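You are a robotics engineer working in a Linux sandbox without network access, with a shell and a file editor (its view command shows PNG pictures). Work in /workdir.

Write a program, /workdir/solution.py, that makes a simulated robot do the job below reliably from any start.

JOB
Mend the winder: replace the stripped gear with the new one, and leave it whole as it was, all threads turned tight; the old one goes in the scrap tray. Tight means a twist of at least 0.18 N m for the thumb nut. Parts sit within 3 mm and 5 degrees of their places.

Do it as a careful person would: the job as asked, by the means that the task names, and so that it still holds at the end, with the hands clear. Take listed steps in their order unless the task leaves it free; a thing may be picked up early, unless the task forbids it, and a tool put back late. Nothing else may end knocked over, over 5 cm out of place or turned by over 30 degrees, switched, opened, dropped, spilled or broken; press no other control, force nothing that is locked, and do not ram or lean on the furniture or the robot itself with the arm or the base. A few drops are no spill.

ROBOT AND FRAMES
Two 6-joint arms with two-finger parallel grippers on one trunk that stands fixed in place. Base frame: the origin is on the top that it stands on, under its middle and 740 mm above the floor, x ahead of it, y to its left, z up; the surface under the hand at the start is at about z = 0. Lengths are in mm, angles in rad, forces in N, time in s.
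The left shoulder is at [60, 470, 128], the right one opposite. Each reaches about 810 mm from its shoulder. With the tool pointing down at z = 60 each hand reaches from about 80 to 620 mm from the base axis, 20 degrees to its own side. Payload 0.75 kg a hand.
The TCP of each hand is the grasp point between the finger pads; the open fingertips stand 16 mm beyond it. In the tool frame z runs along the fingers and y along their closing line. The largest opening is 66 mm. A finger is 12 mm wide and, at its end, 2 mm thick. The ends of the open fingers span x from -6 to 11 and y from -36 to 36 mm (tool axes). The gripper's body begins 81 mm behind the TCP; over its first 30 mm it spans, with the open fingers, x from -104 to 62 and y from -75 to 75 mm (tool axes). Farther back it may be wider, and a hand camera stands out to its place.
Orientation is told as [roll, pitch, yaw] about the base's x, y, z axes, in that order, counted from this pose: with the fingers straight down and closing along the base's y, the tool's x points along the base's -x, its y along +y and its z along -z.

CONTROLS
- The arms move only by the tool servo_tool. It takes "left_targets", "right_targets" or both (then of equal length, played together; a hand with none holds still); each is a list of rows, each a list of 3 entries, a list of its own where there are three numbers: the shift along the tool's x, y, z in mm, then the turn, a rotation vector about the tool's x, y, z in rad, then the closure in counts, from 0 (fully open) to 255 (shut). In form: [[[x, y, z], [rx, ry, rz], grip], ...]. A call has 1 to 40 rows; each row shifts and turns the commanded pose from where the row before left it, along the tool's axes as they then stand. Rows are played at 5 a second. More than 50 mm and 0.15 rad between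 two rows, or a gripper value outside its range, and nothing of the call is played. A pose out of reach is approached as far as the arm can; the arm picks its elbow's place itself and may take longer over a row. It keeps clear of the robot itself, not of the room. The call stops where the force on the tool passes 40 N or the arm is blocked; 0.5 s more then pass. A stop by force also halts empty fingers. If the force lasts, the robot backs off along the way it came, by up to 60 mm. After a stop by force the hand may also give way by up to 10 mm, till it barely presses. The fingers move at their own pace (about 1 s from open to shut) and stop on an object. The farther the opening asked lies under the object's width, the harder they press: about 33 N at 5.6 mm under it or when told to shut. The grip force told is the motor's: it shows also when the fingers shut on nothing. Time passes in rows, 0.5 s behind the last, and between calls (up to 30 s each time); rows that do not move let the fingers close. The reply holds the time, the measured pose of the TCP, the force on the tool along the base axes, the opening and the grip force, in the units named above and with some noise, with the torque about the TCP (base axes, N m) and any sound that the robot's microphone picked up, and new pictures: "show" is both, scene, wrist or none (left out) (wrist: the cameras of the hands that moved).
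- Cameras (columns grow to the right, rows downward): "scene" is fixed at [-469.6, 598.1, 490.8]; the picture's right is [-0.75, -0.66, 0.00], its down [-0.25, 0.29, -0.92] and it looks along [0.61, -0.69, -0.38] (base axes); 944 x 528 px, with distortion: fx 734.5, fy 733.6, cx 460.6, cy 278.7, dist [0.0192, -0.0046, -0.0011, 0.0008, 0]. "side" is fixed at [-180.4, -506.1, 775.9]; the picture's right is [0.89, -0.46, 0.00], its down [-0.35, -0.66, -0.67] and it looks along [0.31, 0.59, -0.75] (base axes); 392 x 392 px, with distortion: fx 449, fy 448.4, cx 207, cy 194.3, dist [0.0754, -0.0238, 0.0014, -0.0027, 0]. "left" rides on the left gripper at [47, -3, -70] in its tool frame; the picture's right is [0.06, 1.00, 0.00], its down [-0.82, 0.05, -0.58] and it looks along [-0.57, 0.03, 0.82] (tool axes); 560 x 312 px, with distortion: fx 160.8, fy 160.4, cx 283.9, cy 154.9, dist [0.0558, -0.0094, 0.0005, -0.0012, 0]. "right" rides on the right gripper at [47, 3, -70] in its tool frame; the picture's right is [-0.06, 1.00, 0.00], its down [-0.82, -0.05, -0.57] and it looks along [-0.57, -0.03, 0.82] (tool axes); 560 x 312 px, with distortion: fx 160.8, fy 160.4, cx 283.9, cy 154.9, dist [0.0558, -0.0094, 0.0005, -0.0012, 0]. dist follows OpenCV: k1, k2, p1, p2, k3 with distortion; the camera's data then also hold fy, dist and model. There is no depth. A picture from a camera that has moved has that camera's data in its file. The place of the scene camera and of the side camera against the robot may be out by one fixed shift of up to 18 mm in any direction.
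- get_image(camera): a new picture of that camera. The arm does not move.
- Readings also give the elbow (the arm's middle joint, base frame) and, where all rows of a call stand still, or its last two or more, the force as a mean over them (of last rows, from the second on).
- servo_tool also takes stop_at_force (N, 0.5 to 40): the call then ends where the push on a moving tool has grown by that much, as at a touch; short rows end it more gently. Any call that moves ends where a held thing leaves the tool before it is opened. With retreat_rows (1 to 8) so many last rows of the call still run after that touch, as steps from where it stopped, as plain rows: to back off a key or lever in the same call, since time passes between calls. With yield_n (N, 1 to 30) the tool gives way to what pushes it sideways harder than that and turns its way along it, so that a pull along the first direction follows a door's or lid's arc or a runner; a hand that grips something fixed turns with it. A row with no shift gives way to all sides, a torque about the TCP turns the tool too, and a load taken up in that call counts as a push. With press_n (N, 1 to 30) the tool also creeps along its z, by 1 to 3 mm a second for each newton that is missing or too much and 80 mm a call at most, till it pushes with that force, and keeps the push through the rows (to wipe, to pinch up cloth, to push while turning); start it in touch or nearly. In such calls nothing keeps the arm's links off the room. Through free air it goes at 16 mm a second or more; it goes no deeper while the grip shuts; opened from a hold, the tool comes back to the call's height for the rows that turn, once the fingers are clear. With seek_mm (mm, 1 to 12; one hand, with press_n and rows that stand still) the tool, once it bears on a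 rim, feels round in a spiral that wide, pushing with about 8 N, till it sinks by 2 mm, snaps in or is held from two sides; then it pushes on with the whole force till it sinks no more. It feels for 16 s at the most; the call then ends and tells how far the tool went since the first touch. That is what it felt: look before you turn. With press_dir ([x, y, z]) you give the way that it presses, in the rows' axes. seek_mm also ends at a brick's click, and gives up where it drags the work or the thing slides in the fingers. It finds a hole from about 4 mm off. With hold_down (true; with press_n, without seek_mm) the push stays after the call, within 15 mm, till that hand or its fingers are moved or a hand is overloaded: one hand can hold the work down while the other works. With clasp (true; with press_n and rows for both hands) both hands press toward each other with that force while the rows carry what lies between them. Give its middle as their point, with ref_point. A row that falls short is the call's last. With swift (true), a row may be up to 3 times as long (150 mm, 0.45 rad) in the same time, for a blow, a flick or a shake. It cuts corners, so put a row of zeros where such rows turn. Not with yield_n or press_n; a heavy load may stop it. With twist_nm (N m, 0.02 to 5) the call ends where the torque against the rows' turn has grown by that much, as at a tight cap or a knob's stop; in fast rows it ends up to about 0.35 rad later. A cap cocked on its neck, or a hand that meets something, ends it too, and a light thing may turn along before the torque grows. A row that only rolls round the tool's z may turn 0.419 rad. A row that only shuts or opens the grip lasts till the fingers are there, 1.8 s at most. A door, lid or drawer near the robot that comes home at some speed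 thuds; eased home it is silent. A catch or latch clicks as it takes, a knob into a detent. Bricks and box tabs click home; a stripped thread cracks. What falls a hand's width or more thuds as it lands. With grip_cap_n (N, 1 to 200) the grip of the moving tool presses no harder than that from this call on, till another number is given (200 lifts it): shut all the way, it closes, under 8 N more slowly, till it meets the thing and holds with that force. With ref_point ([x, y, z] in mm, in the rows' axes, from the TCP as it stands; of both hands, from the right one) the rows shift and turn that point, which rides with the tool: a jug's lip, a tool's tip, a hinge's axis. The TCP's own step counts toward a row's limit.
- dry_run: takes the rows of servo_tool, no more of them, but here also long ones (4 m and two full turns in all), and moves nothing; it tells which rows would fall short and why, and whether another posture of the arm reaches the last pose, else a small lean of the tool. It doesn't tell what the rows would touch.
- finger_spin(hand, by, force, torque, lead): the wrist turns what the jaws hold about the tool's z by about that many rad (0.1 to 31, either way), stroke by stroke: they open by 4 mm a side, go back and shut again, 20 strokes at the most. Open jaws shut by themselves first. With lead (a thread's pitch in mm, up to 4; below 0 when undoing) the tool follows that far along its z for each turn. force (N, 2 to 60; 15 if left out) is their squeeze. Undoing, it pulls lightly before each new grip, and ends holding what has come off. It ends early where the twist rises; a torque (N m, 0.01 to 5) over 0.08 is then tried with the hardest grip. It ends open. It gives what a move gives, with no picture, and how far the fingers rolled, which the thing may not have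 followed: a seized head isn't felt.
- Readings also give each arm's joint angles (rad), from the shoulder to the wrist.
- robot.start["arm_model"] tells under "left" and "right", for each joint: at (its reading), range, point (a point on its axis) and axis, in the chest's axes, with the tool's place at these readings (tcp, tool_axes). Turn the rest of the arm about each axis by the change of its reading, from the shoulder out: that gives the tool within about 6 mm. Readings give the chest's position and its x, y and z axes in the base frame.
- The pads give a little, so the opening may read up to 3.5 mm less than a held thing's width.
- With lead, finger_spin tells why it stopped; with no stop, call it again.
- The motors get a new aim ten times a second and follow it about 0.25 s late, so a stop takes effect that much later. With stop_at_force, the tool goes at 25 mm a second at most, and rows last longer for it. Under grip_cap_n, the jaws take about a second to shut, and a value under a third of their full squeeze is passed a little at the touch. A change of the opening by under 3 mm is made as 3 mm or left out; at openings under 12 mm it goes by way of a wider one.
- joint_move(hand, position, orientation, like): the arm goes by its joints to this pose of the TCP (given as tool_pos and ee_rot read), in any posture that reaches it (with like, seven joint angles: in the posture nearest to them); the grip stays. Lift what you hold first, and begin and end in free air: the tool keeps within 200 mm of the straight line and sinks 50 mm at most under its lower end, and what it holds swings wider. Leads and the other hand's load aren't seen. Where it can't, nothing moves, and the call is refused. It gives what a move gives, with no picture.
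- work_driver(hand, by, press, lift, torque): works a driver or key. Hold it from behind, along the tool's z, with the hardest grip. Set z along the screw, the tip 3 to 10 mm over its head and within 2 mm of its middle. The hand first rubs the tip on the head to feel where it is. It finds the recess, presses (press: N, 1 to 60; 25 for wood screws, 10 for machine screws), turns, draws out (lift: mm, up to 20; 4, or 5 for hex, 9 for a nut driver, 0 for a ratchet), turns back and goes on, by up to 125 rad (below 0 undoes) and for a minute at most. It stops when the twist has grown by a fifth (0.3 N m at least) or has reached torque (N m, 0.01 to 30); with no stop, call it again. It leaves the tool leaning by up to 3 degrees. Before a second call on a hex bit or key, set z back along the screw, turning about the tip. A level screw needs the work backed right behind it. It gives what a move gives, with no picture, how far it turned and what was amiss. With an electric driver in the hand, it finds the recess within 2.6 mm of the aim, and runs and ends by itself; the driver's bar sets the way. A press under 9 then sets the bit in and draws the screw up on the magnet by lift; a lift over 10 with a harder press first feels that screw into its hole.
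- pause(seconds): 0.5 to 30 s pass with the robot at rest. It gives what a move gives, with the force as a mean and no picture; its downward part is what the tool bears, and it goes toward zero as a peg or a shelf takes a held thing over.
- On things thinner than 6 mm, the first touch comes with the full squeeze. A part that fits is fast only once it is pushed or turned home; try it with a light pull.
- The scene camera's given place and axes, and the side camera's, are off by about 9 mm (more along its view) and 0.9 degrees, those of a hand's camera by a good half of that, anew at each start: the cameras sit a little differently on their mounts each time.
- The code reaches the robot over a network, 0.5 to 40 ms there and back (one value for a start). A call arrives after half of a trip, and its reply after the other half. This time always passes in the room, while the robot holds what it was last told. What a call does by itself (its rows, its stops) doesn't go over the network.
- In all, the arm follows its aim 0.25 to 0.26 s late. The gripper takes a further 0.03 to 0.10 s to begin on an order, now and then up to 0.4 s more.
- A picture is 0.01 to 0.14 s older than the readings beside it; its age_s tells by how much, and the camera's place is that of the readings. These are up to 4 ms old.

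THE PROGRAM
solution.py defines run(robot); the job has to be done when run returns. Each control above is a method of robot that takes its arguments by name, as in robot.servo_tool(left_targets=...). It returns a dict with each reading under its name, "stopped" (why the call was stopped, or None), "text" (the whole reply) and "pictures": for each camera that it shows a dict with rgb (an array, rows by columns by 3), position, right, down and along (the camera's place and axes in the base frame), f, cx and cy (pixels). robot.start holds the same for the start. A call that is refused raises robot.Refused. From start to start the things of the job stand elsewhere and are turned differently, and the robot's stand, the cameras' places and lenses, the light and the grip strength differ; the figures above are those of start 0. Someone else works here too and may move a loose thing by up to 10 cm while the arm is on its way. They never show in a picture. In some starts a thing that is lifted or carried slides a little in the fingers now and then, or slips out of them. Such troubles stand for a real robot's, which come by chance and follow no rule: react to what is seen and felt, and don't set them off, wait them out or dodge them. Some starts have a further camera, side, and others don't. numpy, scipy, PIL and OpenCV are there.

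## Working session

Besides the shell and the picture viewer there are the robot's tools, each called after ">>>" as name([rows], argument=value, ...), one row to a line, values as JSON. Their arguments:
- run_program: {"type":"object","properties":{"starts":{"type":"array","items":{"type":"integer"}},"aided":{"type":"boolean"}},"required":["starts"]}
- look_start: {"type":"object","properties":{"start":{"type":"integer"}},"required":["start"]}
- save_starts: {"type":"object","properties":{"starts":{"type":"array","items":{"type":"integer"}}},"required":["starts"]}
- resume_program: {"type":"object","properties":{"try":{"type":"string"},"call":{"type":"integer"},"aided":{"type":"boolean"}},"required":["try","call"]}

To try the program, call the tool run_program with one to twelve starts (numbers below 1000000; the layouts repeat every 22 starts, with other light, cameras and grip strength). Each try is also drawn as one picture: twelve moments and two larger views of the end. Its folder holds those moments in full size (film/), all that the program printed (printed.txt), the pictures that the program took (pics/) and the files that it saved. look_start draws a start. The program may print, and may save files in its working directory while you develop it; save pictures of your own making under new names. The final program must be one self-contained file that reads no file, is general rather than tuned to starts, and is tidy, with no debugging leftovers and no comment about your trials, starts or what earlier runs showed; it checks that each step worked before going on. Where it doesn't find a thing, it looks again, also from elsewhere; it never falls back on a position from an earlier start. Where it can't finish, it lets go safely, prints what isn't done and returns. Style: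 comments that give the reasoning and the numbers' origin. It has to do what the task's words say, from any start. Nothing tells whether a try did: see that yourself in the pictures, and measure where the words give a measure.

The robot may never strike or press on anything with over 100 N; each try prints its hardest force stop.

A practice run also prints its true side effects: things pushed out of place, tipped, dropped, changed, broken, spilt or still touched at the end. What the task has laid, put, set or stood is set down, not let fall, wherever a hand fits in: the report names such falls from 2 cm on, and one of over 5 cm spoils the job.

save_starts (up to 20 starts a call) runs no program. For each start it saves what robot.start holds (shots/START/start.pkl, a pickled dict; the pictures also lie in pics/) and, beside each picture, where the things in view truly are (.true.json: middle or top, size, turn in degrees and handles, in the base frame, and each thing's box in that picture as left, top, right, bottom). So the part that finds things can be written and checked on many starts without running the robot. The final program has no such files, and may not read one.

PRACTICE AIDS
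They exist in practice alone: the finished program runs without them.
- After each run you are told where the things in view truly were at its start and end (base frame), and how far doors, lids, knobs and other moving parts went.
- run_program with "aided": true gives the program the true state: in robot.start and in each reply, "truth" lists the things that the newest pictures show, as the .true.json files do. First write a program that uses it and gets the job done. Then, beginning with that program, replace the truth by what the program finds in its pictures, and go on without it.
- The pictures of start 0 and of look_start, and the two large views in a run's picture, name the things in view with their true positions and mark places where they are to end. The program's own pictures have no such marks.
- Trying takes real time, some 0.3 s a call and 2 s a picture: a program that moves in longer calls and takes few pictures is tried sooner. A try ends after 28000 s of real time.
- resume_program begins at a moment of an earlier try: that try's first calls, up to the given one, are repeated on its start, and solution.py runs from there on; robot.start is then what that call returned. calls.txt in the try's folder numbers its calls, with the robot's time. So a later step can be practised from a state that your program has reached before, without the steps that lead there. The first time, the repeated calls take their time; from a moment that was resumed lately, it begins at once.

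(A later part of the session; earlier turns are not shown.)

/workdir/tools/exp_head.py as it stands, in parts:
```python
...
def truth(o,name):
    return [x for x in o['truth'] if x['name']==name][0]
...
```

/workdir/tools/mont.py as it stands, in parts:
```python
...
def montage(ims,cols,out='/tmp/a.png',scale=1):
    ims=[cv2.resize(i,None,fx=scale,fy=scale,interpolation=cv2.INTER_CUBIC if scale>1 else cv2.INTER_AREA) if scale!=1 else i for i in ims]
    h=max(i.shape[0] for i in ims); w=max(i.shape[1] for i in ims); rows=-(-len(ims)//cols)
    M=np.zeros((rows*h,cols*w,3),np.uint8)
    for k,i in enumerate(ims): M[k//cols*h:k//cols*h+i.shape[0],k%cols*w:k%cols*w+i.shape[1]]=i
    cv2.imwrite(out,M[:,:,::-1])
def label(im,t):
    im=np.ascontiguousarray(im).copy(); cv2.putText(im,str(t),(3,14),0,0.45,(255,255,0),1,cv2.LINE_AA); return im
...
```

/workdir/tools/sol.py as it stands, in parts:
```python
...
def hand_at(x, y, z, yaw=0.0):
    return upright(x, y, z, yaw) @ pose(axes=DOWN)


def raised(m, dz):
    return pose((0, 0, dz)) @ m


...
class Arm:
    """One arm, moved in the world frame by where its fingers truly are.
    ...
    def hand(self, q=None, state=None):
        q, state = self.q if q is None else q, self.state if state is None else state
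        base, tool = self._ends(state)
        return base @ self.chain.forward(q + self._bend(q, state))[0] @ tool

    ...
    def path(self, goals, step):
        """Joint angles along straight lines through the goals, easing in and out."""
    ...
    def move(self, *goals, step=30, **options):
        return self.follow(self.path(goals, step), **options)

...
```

```bash
cd /workdir; cat tools/dev.py tools/build.sh tools/lib.py tools/mont.py; cat tools/x_head.py; cat /tmp/e.py
```

```text
# ======== development harness ========
import pickle, time, sys, io
np.set_printoptions(precision=2, suppress=True, linewidth=200)
LOG=[]; RESUME=None; QUIET=[False]; GUARD=True
class Spy:
    def __init__(s,robot):
        s._r=robot; s._old=pickle.load(open('/workdir/runs/%s/log.pkl'%RESUME[0],'rb'))[:RESUME[1]+1] if RESUME else []
        s.start=s._old[0]['out'] if s._old else robot.start; s.Refused=robot.Refused; s.truth={}; s._see(s.start); LOG.append(dict(name='start',out=s.start,args={})); QUIET[0]=bool(s._old)
        if s._old and hasattr(robot,'start'):
            last=[e['out'] for e in s._old if 'left_tool_pos' in e['out']][-1]
            if 'left_tool_pos' in robot.start: assert np.abs(np.subtract(last['left_tool_pos'],robot.start['left_tool_pos'])).max()<1.5,('diverged',last['left_tool_pos'],robot.start['left_tool_pos'])
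    def _see(s,o):
        for t in o.get('truth',[]): s.truth[t['name']]=t
    def __getattr__(s,n):
        def f(*a,**k):
            i=len(LOG)
            if i<len(s._old):
                e=s._old[i]; o=e['out']; assert e['name']==n,('replay',i,n,e['name'])
                for h in('left_targets','right_targets'):
                    if h in k:
                        d=np.abs(np.sum([r[0] for r in k[h]],0)-np.sum([r[0] for r in e['args'][h]],0)).max()
                        if d>.3: print('replay differs',i,d)
            else: QUIET[0]=False; o=getattr(s._r,n)(*a,**k)
            LOG.append(dict(name=n,args=k,out=o)); s._see(o)
            for l in o['text'].split('\n'):
                if l and not l.startswith(('t:','left','right','chest','taken','stops so far')): say('  >',l[:300])
            if GUARD and not QUIET[0] and 'passed its limit' in str(o.get('stopped')): raise RuntimeError('force stop')
            return o
        return f
def say(*a):
    if not QUIET[0]: print(f'[{len(LOG)-1}]',*a)
def note(**k): LOG[-1].setdefault('notes',[]).append(k)
#!/bin/sh
# build.sh [experiment]  -> solution.py
cd /workdir; cat src/*.py > solution.py
if [ -n "$1" ]; then cat tools/dev.py "$1" >> solution.py; fi
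cp solution.py tools/sol.py; python3 -m py_compile solution.py
import sys,glob,pickle,numpy as np
exec(''.join(open(f).read() for f in sorted(glob.glob('/workdir/src/*.py'))))
np.set_printoptions(precision=2, suppress=True, linewidth=200)
def loadlog(r): return pickle.load(open(glob.glob('/workdir/runs/%s*/log.pkl'%r)[0],'rb'))
import sys,pickle,numpy as np,cv2
def pics(path,cam=None):
    L=pickle.load(open(path,'rb')); out=[]
    for i,e in enumerate(L):
        for c,p in e['out'].get('pictures',{}).items():
            if cam is None or c in cam: out.append((i+1,c,p,e))
    return out
def montage(ims,cols,out='/tmp/a.png',scale=1):
    ims=[cv2.resize(i,None,fx=scale,fy=scale,interpolation=cv2.INTER_CUBIC if scale>1 else cv2.INTER_AREA) if scale!=1 else i for i in ims]
    h=max(i.shape[0] for i in ims); w=max(i.shape[1] for i in ims); rows=-(-len(ims)//cols)
    M=np.zeros((rows*h,cols*w,3),np.uint8)
    for k,i in enumerate(ims): M[k//cols*h:k//cols*h+i.shape[0],k%cols*w:k%cols*w+i.shape[1]]=i
    cv2.imwrite(out,M[:,:,::-1])
def label(im,t):
    im=np.ascontiguousarray(im).copy(); cv2.putText(im,str(t),(3,14),0,0.45,(255,255,0),1,cv2.LINE_AA); return im
if __name__=='__main__':
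    P=pics(sys.argv[1]+'/log.pkl',sys.argv[2].split(','))
    if len(sys.argv)>5: 
        sel=eval(sys.argv[5]); P=[p for p in P if p[0] in sel]
    montage([label(p['rgb'],f"{i} {e.get('tag','')}") for i,c,p,e in P],int(sys.argv[3]),scale=float(sys.argv[4]))
from scipy.optimize import minimize
def coarse(shot,bodies,blockers):
    C=shot.camera
    im=cv2.GaussianBlur(shot.image,(0,0),1); s=im.sum(2)+20; teal=np.clip((np.minimum(im[...,1],im[...,2])-im[...,0])/s/.1,0,1); wood=np.clip((im[...,0]-im[...,2])/s/.15,0,1)
    gx,gy=np.meshgrid(np.arange(-75,76,5.),np.arange(-140,141,5.)); gx=gx.ravel();gy=gy.ravel()
    cov=(abs(gx)<44)&(gy>-74)&(gy<104); pl=(abs(gx)<57)&(abs(gy)<124); P=np.c_[gx,gy,np.where(cov,44.5,16.5)]
    ok=~hidden(C,P,bodies+blockers,0); P=P[ok];cov=cov[ok];pl=pl[ok]
    cam=lambda x:pose(C[:3,3]+x[:3],rotation(x[3:])@C[:3,:3])
    def sc(x):
        u=shot.project(apply(inverse(cam(x)),P)); t,w=shot.sample(u,teal),shot.sample(u,wood)
        return -(np.where(cov,t-w,np.where(pl,w-t,-w-t))).sum()+(x[3:]**2).sum()/.03**2
    x=min((np.r_[a,b,c,0,0,0] for a in range(-30,31,6) for b in range(-30,31,6) for c in(-12,0,12)),key=sc)
    S=np.r_[5,5,5,.03,.03,.03]; r=minimize(lambda y:sc(y*S),x/S,method='Powell',options=dict(xtol=.05,ftol=1e-4))
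    return cam(r.x*S)
class X:
    def __init__(s,robot):
        s.r=robot; s.a=a=Arm(robot,'left'); c=robot.truth['thumb nut']['centre']; s.c=np.array([c[0],c[1],0]); a.base=upright(-c[0],-c[1],0)
        s.cone,s.crank,s.nut,s.cover=s.parts=winder_parts(); s.held=None; s.extra=[]
        a.mount,m=find_mount(Shot(robot.start['pictures']['left']),a.mount,a.width); say('mount',a.mount[:3,3],m)
    def look(s,first=False,tag=''):
        a=s.a; pic=a.reply.get('pictures',{}).get('left') if s.fresh() else None
        if pic is None: pic=s.r.get_image(camera='left')['pictures']['left']
        shot=Shot(pic); C0,before,slope=a.predict(); shot.camera=C0
        bodies=[(PLATE+SHAFTS+s.extra,np.eye(4))]+[(p.solids,p.pose) for p in s.parts if p.fitted]
        blockers=[(finger_solids(a.width),a.hand())]
        if s.held: blockers.append((s.held.solids,a.hand()@s.grasp))
        start=C0
        if first: start=C0@inverse(coarse(shot,bodies,blockers))@C0
        fit=align(shot,lambda w:outline(shot,[(so,w@inverse(C0)@p) for so,p in bodies],blockers),start,C0,before,(5,3,2,1.5))
        h0=a.hand()
        if fit.match>.4: a.correct(untwist(inverse(fit.pose)@C0),before,fit.covariance,slope)
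        h=a.hand(); shot.camera=h@a.mount; note(camera=shot.camera,hand=h,tag=tag,mount=a.mount,width=a.width); LOG[-1]['tag']=tag
        say('look',tag,'match %.2f n %d'%(fit.match,fit.count),'hand',h[:3,3],'moved',h[:3,3]-h0[:3,3],'tilt',np.degrees(rotvec(h[:3,:3]@hand_at(0,0,0,yaw_of(h))[:3,:3].T))[:2])
        return shot
    def fresh(s): return LOG[-1]['out'] is s.a.reply
    def st(s,t=''):
        a=s.a; say(t,'hand',a.hand()[:3,3],'yaw %.2f w %.1f gf %.1f'%(yaw_of(a.hand()),a.width,a.reply['left_grasp_force']),'F',a.force,'Tz %.2f'%a.torque[2],'aim-read',(a.aim[:3,3]-a.reading[:3,3]))
    def tr(s,n):
        t=s.r.truth.get(n); 
        if t: say('   truth',n,np.array(t['centre'])-s.c,t['yaw'],t['tilt'],t['foot_top_z'])
    def H(s,x,y,z,yaw=0): return hand_at(x,y,z,yaw)@pose((-3,0,0))
    def pick(s,part,x,y,z,yaw,opening,above=50,cap=None,lift=60):
        a=s.a; a.grip=int(255*(1-opening/66)); g=s.H(x,y,z,yaw)
        a.move(raised(g,above),show=True); s.look(tag='above'); a.move(raised(g,above/3),step=15,show=True); s.look(tag='near'); a.settle(raised(g,above/3),within=(1,2,.02))
        a.move(g,step=10); a.settle(g,within=(.7,1,.015),tries=4); s.look(tag='at'); a.settle(g,within=(.7,1,.015),tries=4); s.st('open')
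        a.set_grip(0,rest=3,show=True,**({'grip_cap_n':cap} if cap else {})); s.st('shut'); s.look(tag='shut')
        if lift:
            s.grasp=inverse(a.hand())@part.pose; s.held=part; part.fitted=False
            for dz in lift if isinstance(lift,tuple) else (lift,):
                a.move(raised(g,dz),step=8,show=True); s.st('lifted'); s.look(tag='lift'); s.tr(part.name)
    def park(s,x,y,yaw,height,opening):
        a=s.a; p=s.held; g=upright(x,y,0,yaw)@inverse(s.grasp); g=hand_at(*g[:3,3],yaw_of(g))
        a.move(raised(a.hand(),max(0,height-a.hand()[2,3])),raised(g,height-g[2,3])); a.move(raised(g,15),show=True); s.look(tag='park'); s.tr(p.name)
        a.move(raised(g,-2),step=5,show=True); s.st('down'); s.tr(p.name)
        a.set_grip(opening,rest=2); p.pose=upright(x,y,0,yaw); s.held=None
        a.move(raised(g,height-g[2,3]),step=20,show=True); s.look(tag='parked'); s.tr(p.name)
def run(robot):
    try: main(Spy(robot))
    finally: pickle.dump(LOG,open('log.pkl','wb'))
RESUME=('013_start5',302)
def main(robot):
    x=X(robot); a=x.a
    h=a.hand(); a.move(raised(h,max(0,330-h[2,3])),hand_at(0,20,330),hand_at(0,20,260),show=True); x.look(True,'first')
    a.move(hand_at(0,30,210,.7),show=True); x.look(True,'b')
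    x.pick(x.cone,0,-45,128,0,55,lift=(50,))
    x.park(-105,-150,0,190,55)
    x.pick(x.crank,0,60,84,1.3,45,lift=(40,))
    x.park(0,165,0,150,45)
    a.grip=int(255*(1-40/66)); a.move(hand_at(0,0,110,-1.5),show=True); x.look(tag='over nut')
    z=77
    for k in range(8):
        g=hand_at(0,0,z,-1.5); a.move(g,step=10,show=True); x.look(tag='k%d'%k); x.tr('thumb nut'); a.settle(g,within=(.7,1,.015),tries=4); x.st('open')
        a.set_grip(0,rest=1)
        q=a.chain.solve(a.aim,a.q)
        for d in (.1,.2,2.7):
            q=q+[0,0,0,0,0,d]; a.play([q],rest=0); x.st('turned')
        a.set_grip(40,rest=1,show=True); x.look(tag='turned'); x.tr('thumb nut')
        t=robot.truth['thumb nut']; z=t['foot_top_z'][0]+18
        if z>82: break
        a.move(hand_at(0,0,z,0))

    for k in range(14):
        a.move(hand_at(0,0,z,0),hand_at(0,0,z,-1.5)); g=hand_at(0,0,z,-1.5); a.settle(g,within=(.9,1,.015),tries=2)
        a.set_grip(0,rest=1); z0=a.hand()[2,3]
        a.play([a.chain.solve(a.aim,a.q)+[0,0,0,0,0,3.0]],rest=0)
        a.move(raised(a.hand(),4),show=True); x.st('pull'); x.tr('thumb nut')
        if a.hand()[2,3]>z0+3 and robot.truth['thumb nut']['foot_top_z'][0]>z-18+2.5: break
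        a.move(hand_at(0,0,z,1.5)); a.set_grip(40,rest=1); z=robot.truth['thumb nut']['foot_top_z'][0]+18
    x.nut.pose=upright(0,0,robot.truth['thumb nut']['foot_top_z'][0]); x.grasp=inverse(a.hand())@x.nut.pose; x.held=x.nut; x.nut.fitted=False
    a.move(raised(a.hand(),25),show=True); x.look(tag='nut off'); x.tr('thumb nut')
    x.park(-100,200,-1.0,130,40)
    x.pick(x.cover,0,0,62,0,45,lift=(10,40,70))
    robot.get_image(camera='scene'); SHAFTS.clear()
    x.park(-125,40,0,150,45)
    for p in[(0,0,150,0),(0,0,100,0),(0,0,100,1.5),(0,0,100,-1.5),(30,30,110,0),(-40,0,90,0),(0,-60,180,-1.5),(0,-80,180,0),(0,-90,180,.7)]:
        a.move(hand_at(*p),show=True); x.look(tag=str(p))
    x.extra=[Round(6.85,(27,76),at=DRIVE_AT),Round(6.85,(27,70),at=SPINDLE_AT),Round(4,(40,56)),Round(3,(56,68))]
    old=Part('stripped gear',[Round(25,(0,9),rims=(False,False),sides=False),Round(11,(9,21))],upright(0,0,18)); x.parts.append(old); x.old=old
    a.move(hand_at(0,0,150,1.2))
    x.pick(old,0,0,46,1.2,40,above=60,lift=(25,58))
    for off in((0,0),(1.5,0),(0,3)):
        g=lambda z:upright(off[0],off[1],z)@inverse(x.grasp)
        a.move(g(78)); a.move(g(72),step=5); a.settle(g(72),tip=x.grasp[:3,3],tries=5); x.st('settled %s'%str(off)); say('foot',(a.hand()@x.grasp)[:3,3])
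        for z in(62,50,35,17):
            a.move(g(z),step=4,learn=False,show=z in(62,17)); f=(a.hand()@x.grasp)[:3,3]; say('to',z,'foot',f,'F',a.force,a.torque); 
            if f[2]>z+3.5: x.tr(old.name); break
        x.tr(old.name)
        if f[2]>25:
            o=robot.servo_tool(left_targets=[[[0,0,0],[0,0,0],255]]*3,press_n=8,seek_mm=4,show='wrist'); a.read(o); a.forget_aim(); say('foot',(a.hand()@x.grasp)[:3,3],a.force); x.tr(old.name)
        a.move(raised(a.hand(),80-(a.hand()@x.grasp)[2,3]),step=8,learn=False); x.st('up')
        if f[2]>25:
            e=Rotation.from_matrix(a.reading[:3,:3]@DOWN).as_euler('xyz'); a.aim=raised(a.reading,10)
            o=robot.joint_move(hand='left',position=a.aim[:3,3].tolist(),orientation=e.tolist()); a.read(o); x.st('joint_move')
    def foot(): return (a.hand()@x.grasp)[:3,3]
    def seek(n=8,mm=4):
        o=robot.servo_tool(left_targets=[[[0,0,0],[0,0,0],255]]*3,press_n=n,seek_mm=mm,show='wrist'); a.read(o); a.forget_aim(); say('foot',foot(),a.force,a.torque); x.tr(x.held.name if x.held is not x.cover else 'gear cover')
    def put(home,entry,first,n=8,yaw=0):
        g=lambda z:upright(home[0,3],home[1,3],z,yaw)@inverse(x.grasp)
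        a.move(raised(a.hand(),max(0,entry+25-foot()[2])),g(entry+25),show=True); x.look(tag='over'); a.move(g(entry+4),step=8,show=True); x.look(tag='entry'); a.settle(g(entry+4),tip=x.grasp[:3,3],within=(.7,2,.015),tries=4); say('foot',foot())
        a.move(g(first),step=4,learn=False); say('foot',foot(),a.force)
        for k in range(3):
            seek(n)
            if foot()[2]<home[2,3]+1: break
    def leave(w,dz=70):
        p=x.held; x.held=None; p.pose=p.home; p.fitted=True; a.set_grip(w,rest=1); x.st('open'); a.move(raised(a.hand(),dz),step=15,show=True); x.look(tag='left'); x.tr(p.name if p is not x.cover else 'gear cover')
    put(old.home,68,60,yaw=.157); leave(36,90)
    x.cover.pose=upright(-124,33,0); x.pick(x.cover,-124,33,45,0,45,lift=(100,))
    x.extra=x.extra[:2]
    put(x.cover.home,76,62); leave(45,70)
    x.extra=[Round(6.85,(43.5,76),at=DRIVE_AT),Round(6.85,(43.5,70),at=SPINDLE_AT)]; old.fitted=False
    def sync():
        o=robot.joint_move(hand='left',position=a.reply['left_tool_pos'],orientation=a.reply['left_ee_rot'],like=a.reply['left_joint angles']); a.read(o); a.forget_aim(); x.st('sync')
        a.band=np.array([[-6, 3], [-24, 7], [-8, 8], [-1, 8], [-6, 5], [-6, 1]]) / 1000
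    def roll(d,step=.3,**k):
        n=int(abs(d)/step)+1; rows=[[[0,0,0],[0,0,d/n],a.grip]]*n; o=robot.servo_tool(left_targets=rows,**k); a.read(o)
        if o['stopped']: a.forget_aim()
        else: a.aim=a.aim@twist([0,0,0,0,0,d])
        return o['stopped']
    a.move(hand_at(-100,200,130,1.2)); sync()
    x.nut.pose=upright(-100,200,0); x.pick(x.nut,-100,200,18,1.2,42,lift=(100,)); assert a.width>20
    g=lambda z:upright(0,0,z,.3)@inverse(x.grasp)
    a.move(g(95),show=True); x.look(tag='over'); a.move(g(72),step=8,show=True); x.look(tag='entry'); a.settle(g(72),tip=x.grasp[:3,3],within=(.6,2,.015),tries=4); say('foot',foot())
    a.move(g(63),step=4,learn=False); say('foot',foot(),a.force); x.tr('thumb nut'); say(a.band*1000)
    for k in range(18):
        s=roll(yaw_of(a.hand())+1.5,twist_nm=.25,show='wrist'); x.st('turned'); x.tr('thumb nut')
        if s: break
        z=robot.truth['thumb nut']['foot_top_z'][0]+18; assert 70<z<90
        a.set_grip(38,rest=0); roll(-3,step=.4); a.settle(hand_at(0,0,z,1.5),within=(1,1.5,.02),tries=2); a.set_grip(0,rest=0)
    for k in range(6):
        roll(.03); x.st('more')
    for k in range(3):
        roll(.2,show='wrist'); x.st('more'); x.tr('thumb nut')
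    roll(-.05); a.set_grip(38)
    a.move(raised(a.hand(),60)); a.move(hand_at(0,100,140,0),hand_at(0,165,130,1.3),show=True); x.held=None; x.nut.fitted=True; x.nut.pose=upright(0,0,58.3); x.look(tag='c')
    def take(part,P,grasp,opening):
        g=P@grasp; back=lambda d:g@pose((0,0,-d)); a.grip=int(255*(1-opening/66))
        a.move(back(55),show=True); x.look(tag='above'); a.move(back(20),step=15,show=True); x.look(tag='near'); a.settle(back(20),within=(1,2,.02),tries=3)
        a.move(g,step=10); a.settle(g,within=(.8,1,.015),tries=4); a.set_grip(0,rest=1,show=True); x.st('shut'); x.look(tag='shut'); x.tr(part.name)
        x.grasp=inverse(a.hand())@P; x.held=part; a.move(raised(a.hand(),100),step=15,show=True); x.look(tag='lift'); x.tr(part.name); assert a.width>15
    def push(part,entry,zs):
        g=lambda z:upright(part.home[0,3],part.home[1,3],z)@inverse(x.grasp)
        a.move(g(entry+25),show=True); x.look(tag='over'); x.tr(part.name); a.move(g(entry+5),step=8,show=True); x.look(tag='entry'); a.settle(g(entry+5),tip=x.grasp[:3,3],within=(.7,2,.015),tries=4); say('foot',foot()); x.tr(part.name)
        for z in zs:
            a.move(g(z),step=4,learn=False,show=True); say('to',z,'foot',foot(),a.force); x.tr(part.name)
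            if foot()[2]>z+3.5 and foot()[2]>entry-3: seek(); sync()
        leave(45,60)
    t=robot.truth['crank']; R=rotation((0,0,np.radians(t['yaw']+90)))@rotation((-np.radians(t['tilt']),0,0)); P=pose(np.array(t['centre'])-x.c-R@[0,21,23.5],R); say(P)
    take(x.crank,P,x.H(0,0,20,1.3),42); push(x.crank,76,(70,64,61,57,52))
    t=robot.truth['yarn cone']; P=upright(*(np.array(t['centre'])-x.c)[:2],0); a.move(hand_at(0,0,190,.6),hand_at(*P[:2,3],190,0))
    take(x.cone,P,x.H(0,0,70,0),50); push(x.cone,70,(64,58,55,51,46))
```

```bash
cd /workdir; ls shots/5 shots/5/pics; cat shots/5/pics/000_left.true.json; cat shots/5/pics/000_scene.true.json; cat tools/lay.py; python3 tools/lay.py | head -50; ls runs/014_start5 | head -30; wc -l tools/sol.py; head -30 tools/sol.py
```

```text
shots/5:
pics
start.pkl

shots/5/pics:
000_left.json
000_left.png
000_left.true.json
000_right.json
000_right.png
000_right.true.json
000_scene.json
000_scene.png
000_scene.true.json
000_side.json
000_side.png
000_side.true.json
{"time_s": 0.0, "things": [{"name": "drive gear", "centre": [235.0, 160.0, 47.0], "size": [68.0, 68.0, 58.0], "yaw": -90.0, "tilt": 0, "foot_top_z": [18.0, 76.0]}, {"name": "cone gear", "centre": [235.0, 55.0, 44.0], "size": [38.0, 38.0, 52.0], "yaw": -90.0, "tilt": 0, "foot_top_z": [18.0, 70.0]}, {"name": "new gear", "centre": [307.0, -101.0, 11.0], "size": [48.0, 48.0, 22.0], "yaw": -74.0, "tilt": 0, "foot_top_z": [0.0, 22.0], "box": [113, 60, 143, 87]}, {"name": "gear cover", "centre": [235.0, 115.0, 37.0], "size": [178.0, 88.0, 42.0], "yaw": -90.0, "tilt": 0, "foot_top_z": [16.0, 59.0], "box": [145, 6, 254, 68]}, {"name": "thumb nut", "centre": [235.0, 100.0, 65.0], "size": [27.0, 26.0, 12.0], "yaw": -90.0, "tilt": 0, "foot_top_z": [59.0, 71.0], "box": [179, 29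, 198, 48]}, {"name": "crank", "centre": [235.0, 181.0, 88.0], "size": [66.0, 24.0, 47.0], "yaw": -90.0, "tilt": 0, "foot_top_z": [64.0, 111.0], "box": [211, 31, 249, 49]}, {"name": "yarn cone", "centre": [235.0, 55.0, 99.0], "size": [54.0, 54.0, 81.0], "yaw": -90.0, "tilt": 0, "foot_top_z": [58.0, 139.0], "box": [119, 16, 179, 57]}, {"name": "winder scrap", "top": [230.0, 390.0, 4.0], "size": [114.0, 94.0], "yaw": -90.0}, {"name": "scrap tray", "centre": [230.0, 390.0, 11.0], "size": [120.0, 100.0, 22.0], "yaw": -90.0, "tilt": 0, "foot_top_z": [0.0, 22.0], "box": [311, 3, 384, 70]}, {"name": "leaflet", "centre": [535.0, 228.0, 133.0], "size": [420.0, 193.0, 265.0], "yaw": -79.0, "tilt": 0, "foot_top_z": [0.0, 265.0], "box": [193, 120, 370, 256]}, {"name": "yarn cake", "centre": [565.0, -405.0, 30.0], "size": [94.0, 94.0, 60.0], "yaw": -180.0, "tilt": 0, "foot_top_z": [0.0, 60.0], "box": [38, 146, 91, 178]}, {"name": "yarn cake", "centre": [600.0, -510.0, 30.0], "size": [94.0, 94.0, 60.0], "yaw": -180.0, "tilt": 0, "foot_top_z": [0.0, 60.0], "box": [12, 154, 61, 180]}]}{"time_s": 0.0, "things": [{"name": "drive gear", "centre": [235.0, 160.0, 47.0], "size": [68.0, 68.0, 58.0], "yaw": -90.0, "tilt": 0, "foot_top_z": [18.0, 76.0], "box": [426, 388, 439, 403]}, {"name": "cone gear", "centre": [235.0, 55.0, 44.0], "size": [38.0, 38.0, 52.0], "yaw": -90.0, "tilt": 0, "foot_top_z": [18.0, 70.0], "box": [489, 368, 500, 378]}, {"name": "new gear", "centre": [307.0, -101.0, 11.0], "size": [48.0, 48.0, 22.0], "yaw": -74.0, "tilt": 0, "foot_top_z": [0.0, 22.0], "box": [513, 342, 548, 366]}, {"name": "gear cover", "centre": [235.0, 115.0, 37.0], "size": [178.0, 88.0, 42.0], "yaw": -90.0, "tilt": 0, "foot_top_z": [16.0, 59.0], "box": [380, 362, 535, 447]}, {"name": "thumb nut", "centre":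 [235.0, 100.0, 65.0], "size": [27.0, 26.0, 12.0], "yaw": -90.0, "tilt": 0, "foot_top_z": [59.0, 71.0], "box": [458, 362, 480, 379]}, {"name": "crank", "centre": [235.0, 181.0, 88.0], "size": [66.0, 24.0, 47.0], "yaw": -90.0, "tilt": 0, "foot_top_z": [64.0, 111.0], "box": [394, 356, 443, 389]}, {"name": "yarn cone", "centre": [235.0, 55.0, 99.0], "size": [54.0, 54.0, 81.0], "yaw": -90.0, "tilt": 0, "foot_top_z": [58.0, 139.0], "box": [473, 302, 516, 369]}, {"name": "winder scrap", "top": [230.0, 390.0, 4.0], "size": [114.0, 94.0], "yaw": -90.0}, {"name": "scrap tray", "centre": [230.0, 390.0, 11.0], "size": [120.0, 100.0, 22.0], "yaw": -90.0, "tilt": 0, "foot_top_z": [0.0, 22.0], "box": [183, 497, 202, 534]}, {"name": "leaflet", "centre": [535.0, 228.0, 133.0], "size": [420.0, 193.0, 265.0], "yaw": -79.0, "tilt": 0, "foot_top_z": [0.0, 265.0], "box": [56, 168, 403, 459]}, {"name": "yarn cake", "centre": [565.0, -405.0, 30.0], "size": [94.0, 94.0, 60.0], "yaw": -180.0, "tilt": 0, "foot_top_z": [0.0, 60.0], "box": [509, 249, 556, 288]}, {"name": "yarn cake", "centre": [600.0, -510.0, 30.0], "size": [94.0, 94.0, 60.0], "yaw": -180.0, "tilt": 0, "foot_top_z": [0.0, 60.0], "box": [530, 238, 574, 274]}]}from lib import *
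import json
ims=[]
for s in range(22):
    T={}
    for f in glob.glob(f'/workdir/shots/{s}/pics/*.true.json')+glob.glob(f'/workdir/shots/{s+22}/pics/*.true.json'):
        for t in json.load(open(f))['things']:
            if 'centre' in t: T[t['name']+(str(t['centre']) if 'cake' in t['name'] else '')]=t
    im=np.full((280,420,3),255,np.uint8); P=lambda x,y:(int(210-y*.36),int(240-x*.36))
    for n,t in T.items():
        c=t['centre']; a=np.radians(t['yaw']); u=np.array([np.cos(a),np.sin(a)]); v=np.array([-u[1],u[0]]); h=np.array(t['size'][:2])/2
        if n=='thumb nut': h=np.array([124,57]); u=np.array([0,1.]); v=np.array([1.,0])
        pts=np.array([P(*(c[:2]+i*h[0]*u+j*h[1]*v)) for i,j in((1,1),(1,-1),(-1,-1),(-1,1))])
        cv2.polylines(im,[pts],True,(255,0,0) if n=='new gear' else (0,0,0),1)
    cv2.circle(im,P(0,0),18,(0,0,255))
    for y in(470,-470): cv2.circle(im,P(60,y),38,(0,0,255)); cv2.circle(im,P(60,y),int(560*.36),(0,200,0))
    cv2.putText(im,str(s),(3,14),0,.5,(0,0,0)); ims.append(im)
    g=T.get('new gear',{}).get('centre'); w=T['thumb nut']['centre'] if 'thumb nut' in T else None
    print(s,w,g,g and (int(np.hypot(g[0]-60,g[1]-470)),int(np.hypot(g[0]-60,g[1]+470))),T['leaflet']['centre'][:2],T['leaflet']['yaw'],sorted(set(n[:9] for n in T))if s==0 else '')
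sys.path.insert(0,'/workdir/tools'); from mont import montage
montage(ims,4)
L=loadlog('014'); print([(k,v) for k,v in L[324]['out'].items() if k not in('pictures','truth','text') and not k.startswith('right')])
0 [135.0, 0.0, 65.0] [46.0, -242.0, 11.0] (712, 228) [391.0, 130.0] -86.0 ['cone gear', 'crank', 'drive gea', 'gear cove', 'leaflet', 'new gear', 'scrap tra', 'thumb nut', 'yarn cake', 'yarn cone']
1 [285.0, 100.0, 65.0] [131.0, -38.0, 11.0] (512, 437) [546.0, 288.0] -95.0 
2 [285.0, 100.0, 65.0] [101.0, 73.0, 11.0] (399, 544) [555.0, 255.0] -80.0 
3 [235.0, 100.0, 65.0] [130.0, -173.0, 11.0] (646, 305) [422.0, 244.0] -88.0 
4 [235.0, 200.0, 65.0] [287.0, -78.0, 11.0] (593, 452) [449.0, 177.0] -94.0 
5 [235.0, 100.0, 65.0] [307.0, -101.0, 11.0] (622, 444) [535.0, 228.0] -79.0 
6 [235.0, 150.0, 65.0] [194.0, -73.0, 11.0] (559, 419) [531.0, 248.0] -83.0 
7 [285.0, 200.0, 65.0] [294.0, -12.0, 11.0] (535, 514) [573.0, 222.0] -79.0 
8 [285.0, 150.0, 65.0] [240.0, -125.0, 11.0] (621, 389) [500.0, 300.0] -80.0 
9 [285.0, 50.0, 65.0] [215.0, -167.0, 11.0] (655, 340) [492.0, 286.0] -92.0 
10 [235.0, 100.0, 65.0] [83.0, 199.0, 11.0] (271, 669) [417.0, 214.0] -90.0 
11 [285.0, 150.0, 65.0] [251.0, -83.0, 11.0] (585, 431) [598.0, 290.0] -89.0 
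12 [235.0, 200.0, 65.0] [167.0, -16.0, 11.0] (497, 466) [456.0, 244.0] -90.0 
13 [135.0, 0.0, 65.0] [239.0, -108.0, 11.0] (605, 403) [344.0, 176.0] -95.0 
14 [235.0, 50.0, 65.0] [135.0, -220.0, 11.0] (694, 261) [463.0, 216.0] -88.0 
15 [285.0, 150.0, 65.0] [125.0, 14.0, 11.0] (460, 488) [508.0, 288.0] -83.0 
16 [135.0, 0.0, 65.0] [203.0, -205.0, 11.0] (689, 301) [456.0, 218.0] -82.0 
17 [235.0, 150.0, 65.0] [117.0, 39.0, 11.0] (434, 512) [467.0, 170.0] -110.0 
18 [235.0, 100.0, 65.0] [143.0, -187.0, 11.0] (662, 294) [483.0, 199.0] -103.0 
19 [285.0, 150.0, 65.0] [234.0, -78.0, 11.0] (574, 428) [509.0, 368.0] -104.0 
20 [235.0, 200.0, 65.0] [143.0, -25.0, 11.0] (501, 452) [447.0, 227.0] -96.0 
21 [235.0, 100.0, 65.0] [96.0, 66.0, 11.0] (405, 537) [461.0, 153.0] -100.0 
[('stopped', None), ('t', 670.3), ('left_tool_pos', [242.4, 167.2, 81.5]), ('left_ee_rot', [-0.035, -0.052, 1.299]), ('left_ft_force', [-2.6, 1.6, 31.2]), ('left_ft_torque', [0.36, 0.7, 0.03]), ('left_gripper_width', 21.8), ('left_grasp_force', 33.3), ('left_joint angles', [1.063, 0.103, 0.0, 1.951, -0.068, 1.1, 2.391]), ('left_elbow', [104.0, 390.9, 420.0]), ("left joints allow a turn about the tool's z of", [5.411, -0.524]), ('chest position', [-0.0, -0.0, 128.0]), ('chest axes', [[1.0, 0.0, 0.0002], [0.0, 1.0, 0.0002], [-0.0002, -0.0002, 1.0]]), ('heard', 'snap')]
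calls.txt
film
film.png
log.pkl
pics
printed.txt
solution.py
825 tools/sol.py
import cv2
import numpy as np
from scipy.spatial.transform import Rotation

# ---------------------------------------------------------------- poses

DOWN = np.diag([-1.0, 1.0, -1.0])  # tool axes with the fingers straight down at yaw 0


def rotation(vector):
    return cv2.Rodrigues(np.array(vector, float))[0]


def rotvec(matrix):
    return Rotation.from_matrix(matrix).as_rotvec()


def pose(position=(0, 0, 0), axes=None):
    m = np.eye(4)
    m[:3, 3] = position
    if axes is not None:
        m[:3, :3] = axes
    return m


def inverse(m):
    return pose(-m[:3, :3].T @ m[:3, 3], m[:3, :3].T)


def apply(m, points):
```

```bash
cd /workdir; cat > tools/s1.py <<'E'
from lib import *
sys.path.insert(0,'/workdir/tools'); from mont import montage,label
cam=sys.argv[1]; ims=[]
for s in eval(sys.argv[2]):
    S=pickle.load(open(f'/workdir/shots/{s}/start.pkl','rb'))
    if cam in S['pictures']: ims.append(label(S['pictures'][cam]['rgb'],s))
montage(ims,int(sys.argv[3]),out=sys.argv[5] if len(sys.argv)>5 else '/tmp/a.png',scale=float(sys.argv[4]))
E
cd tools; python3 s1.py left "range(0,24)" 4 0.85; python3 s1.py scene "range(0,12)" 3 0.6 /tmp/b.png
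```

```text
(no output)
```

View /tmp/a.png

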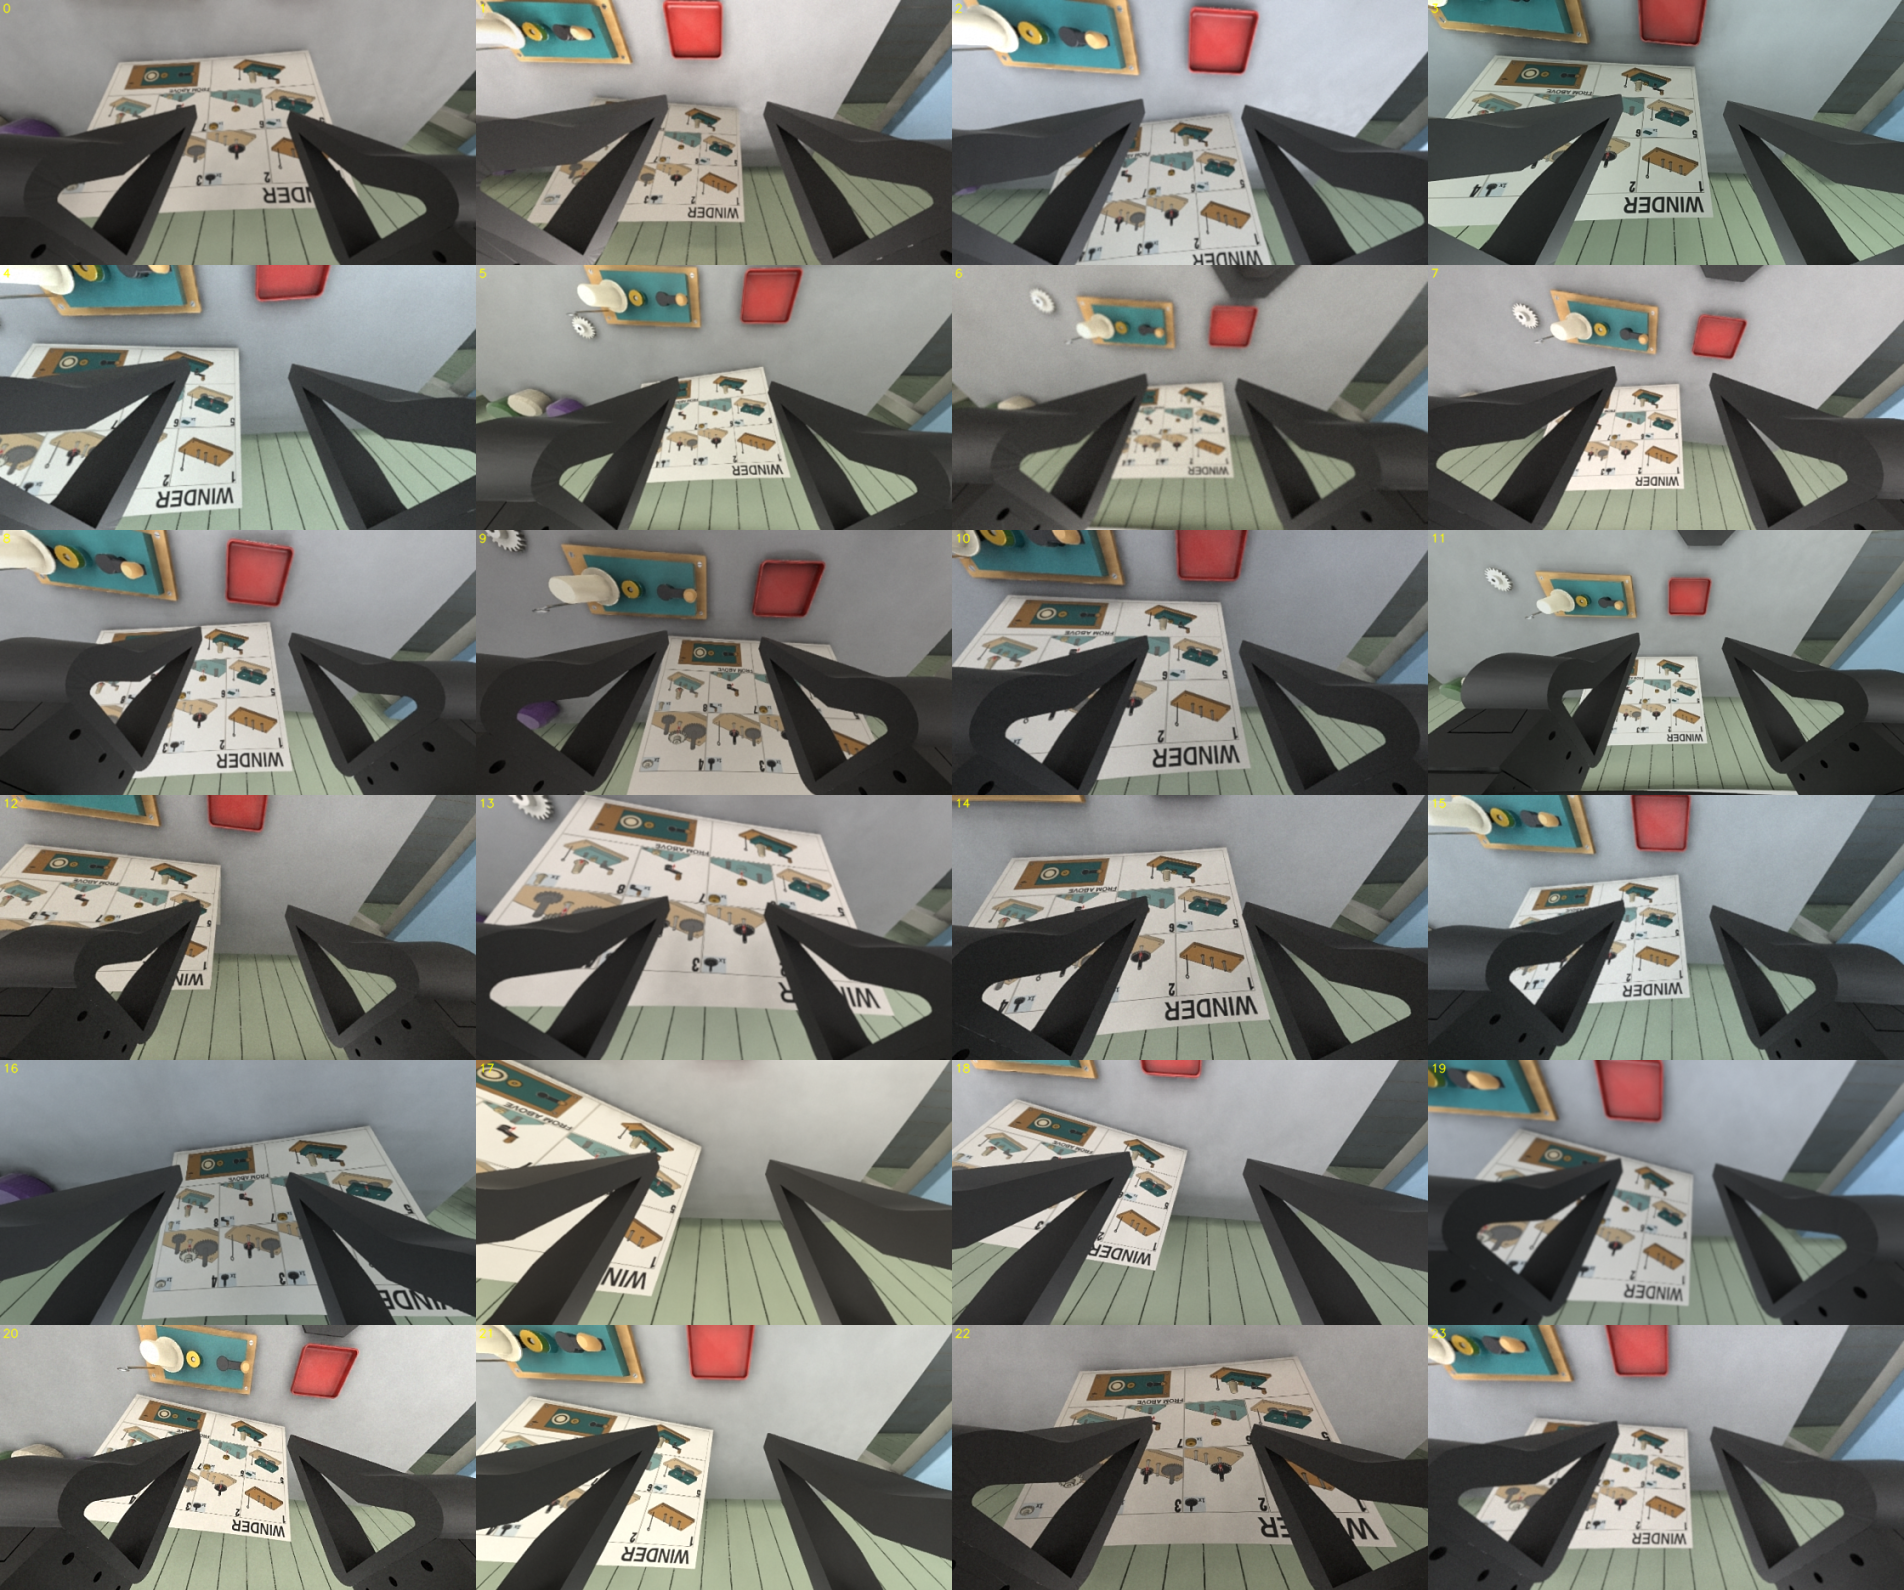

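View /tmp/b.png

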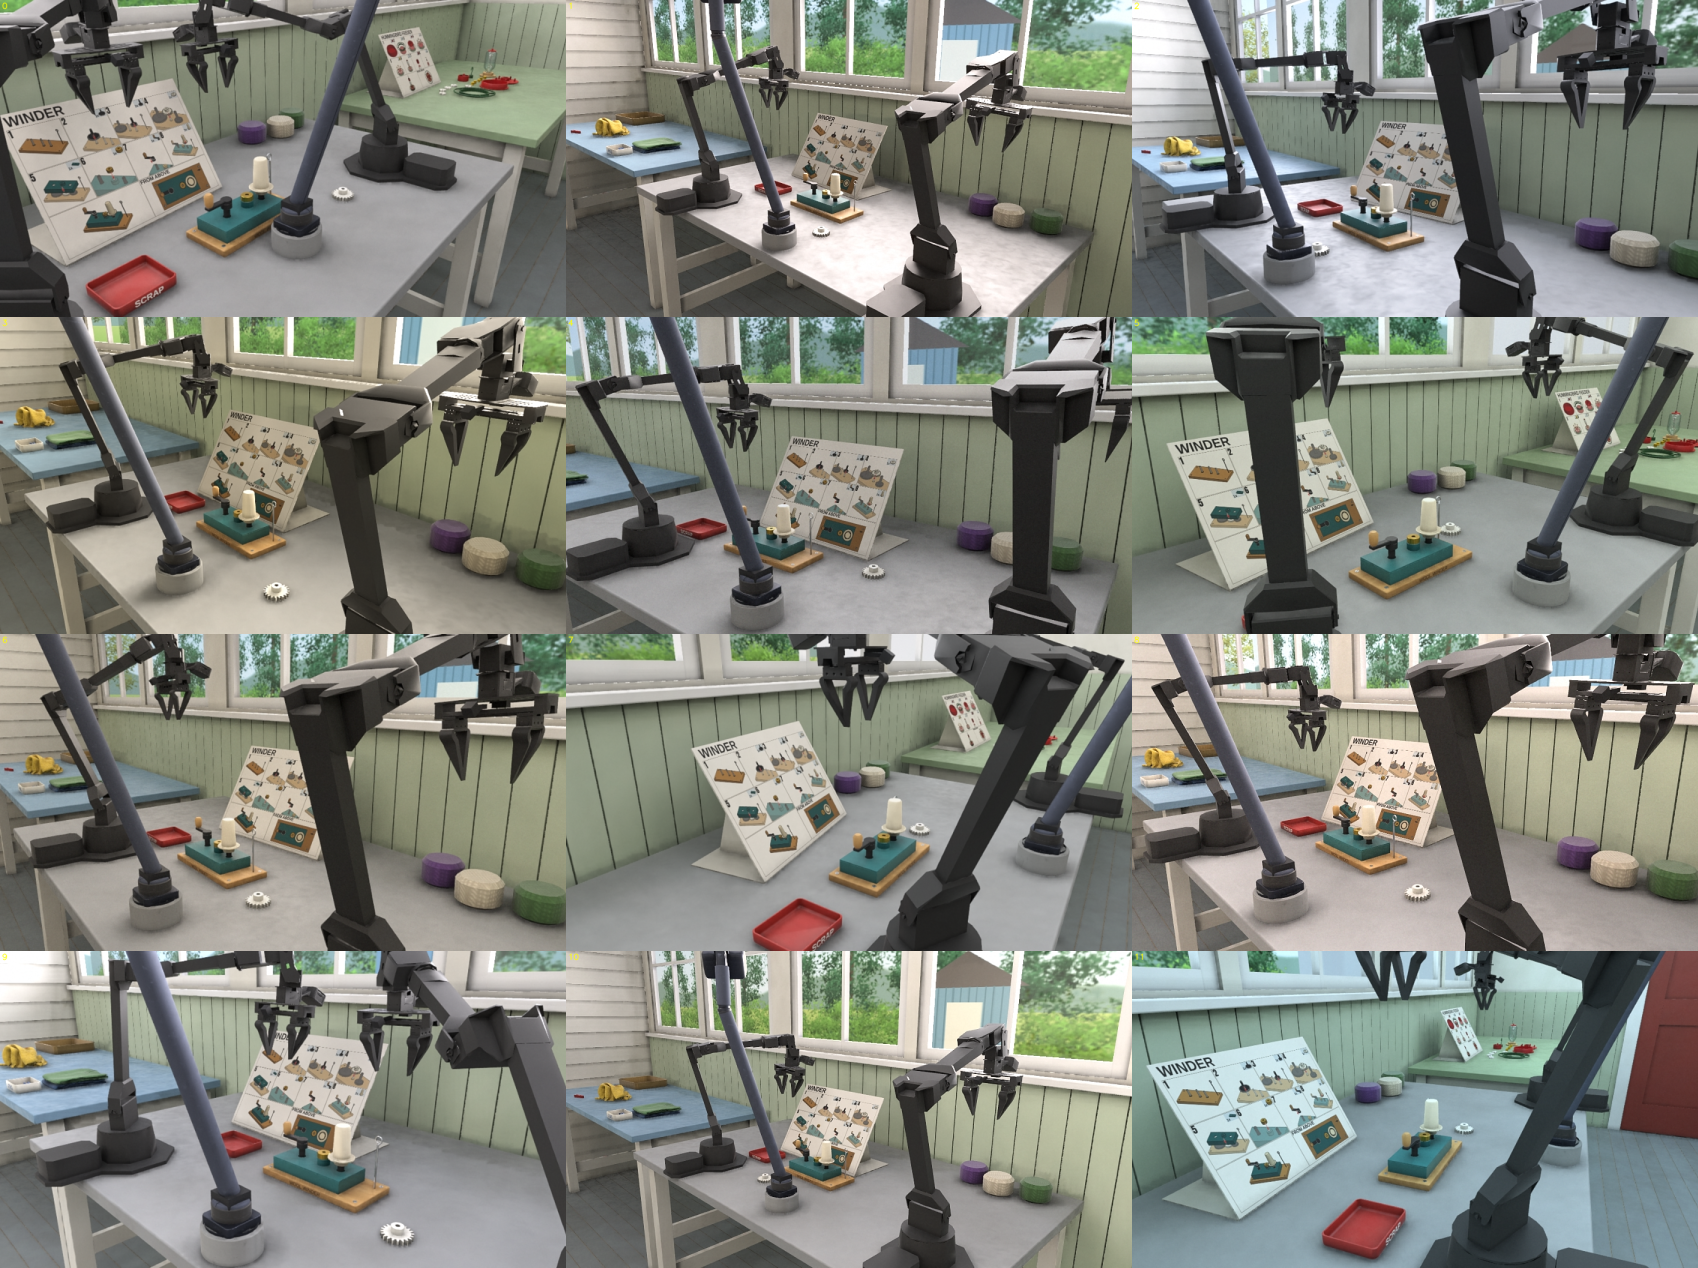

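```bash
cd /workdir; cat tools/x_head.py > /tmp/e1.py; cat >> /tmp/e1.py <<'E'
def main(robot):
    L,R=Arm(robot,'left'),Arm(robot,'right')
    for a,s in((R,-1),(L,1)):
        h=a.hand(); a.move(raised(h,max(1,340-h[2,3])))
    R.move(hand_at(300,-470,340),step=45)
    L.move(hand_at(160,100,330),step=45,show=True)
    c=robot.truth['thumb nut']['centre']; g=robot.truth['new gear']['centre']
    L.move(hand_at(c[0]-20,c[1]+20,250),show=True)
    L.move(hand_at(c[0]-10,c[1]+40,200,-.8),show=True)
    a=L
    if np.hypot(g[0]-60,g[1]-470)>545:
        L.move(raised(L.hand(),140),hand_at(300,470,340),step=45); a=R
        R.move(hand_at(150,-120,330,.5),step=45,show=True)
    a.move(raised(a.hand(),10),hand_at(g[0],g[1],200,-.6),hand_at(g[0],g[1],120,-.6),show=True)
E
tools/build.sh /tmp/e1.py
```

```text
(no output)
```

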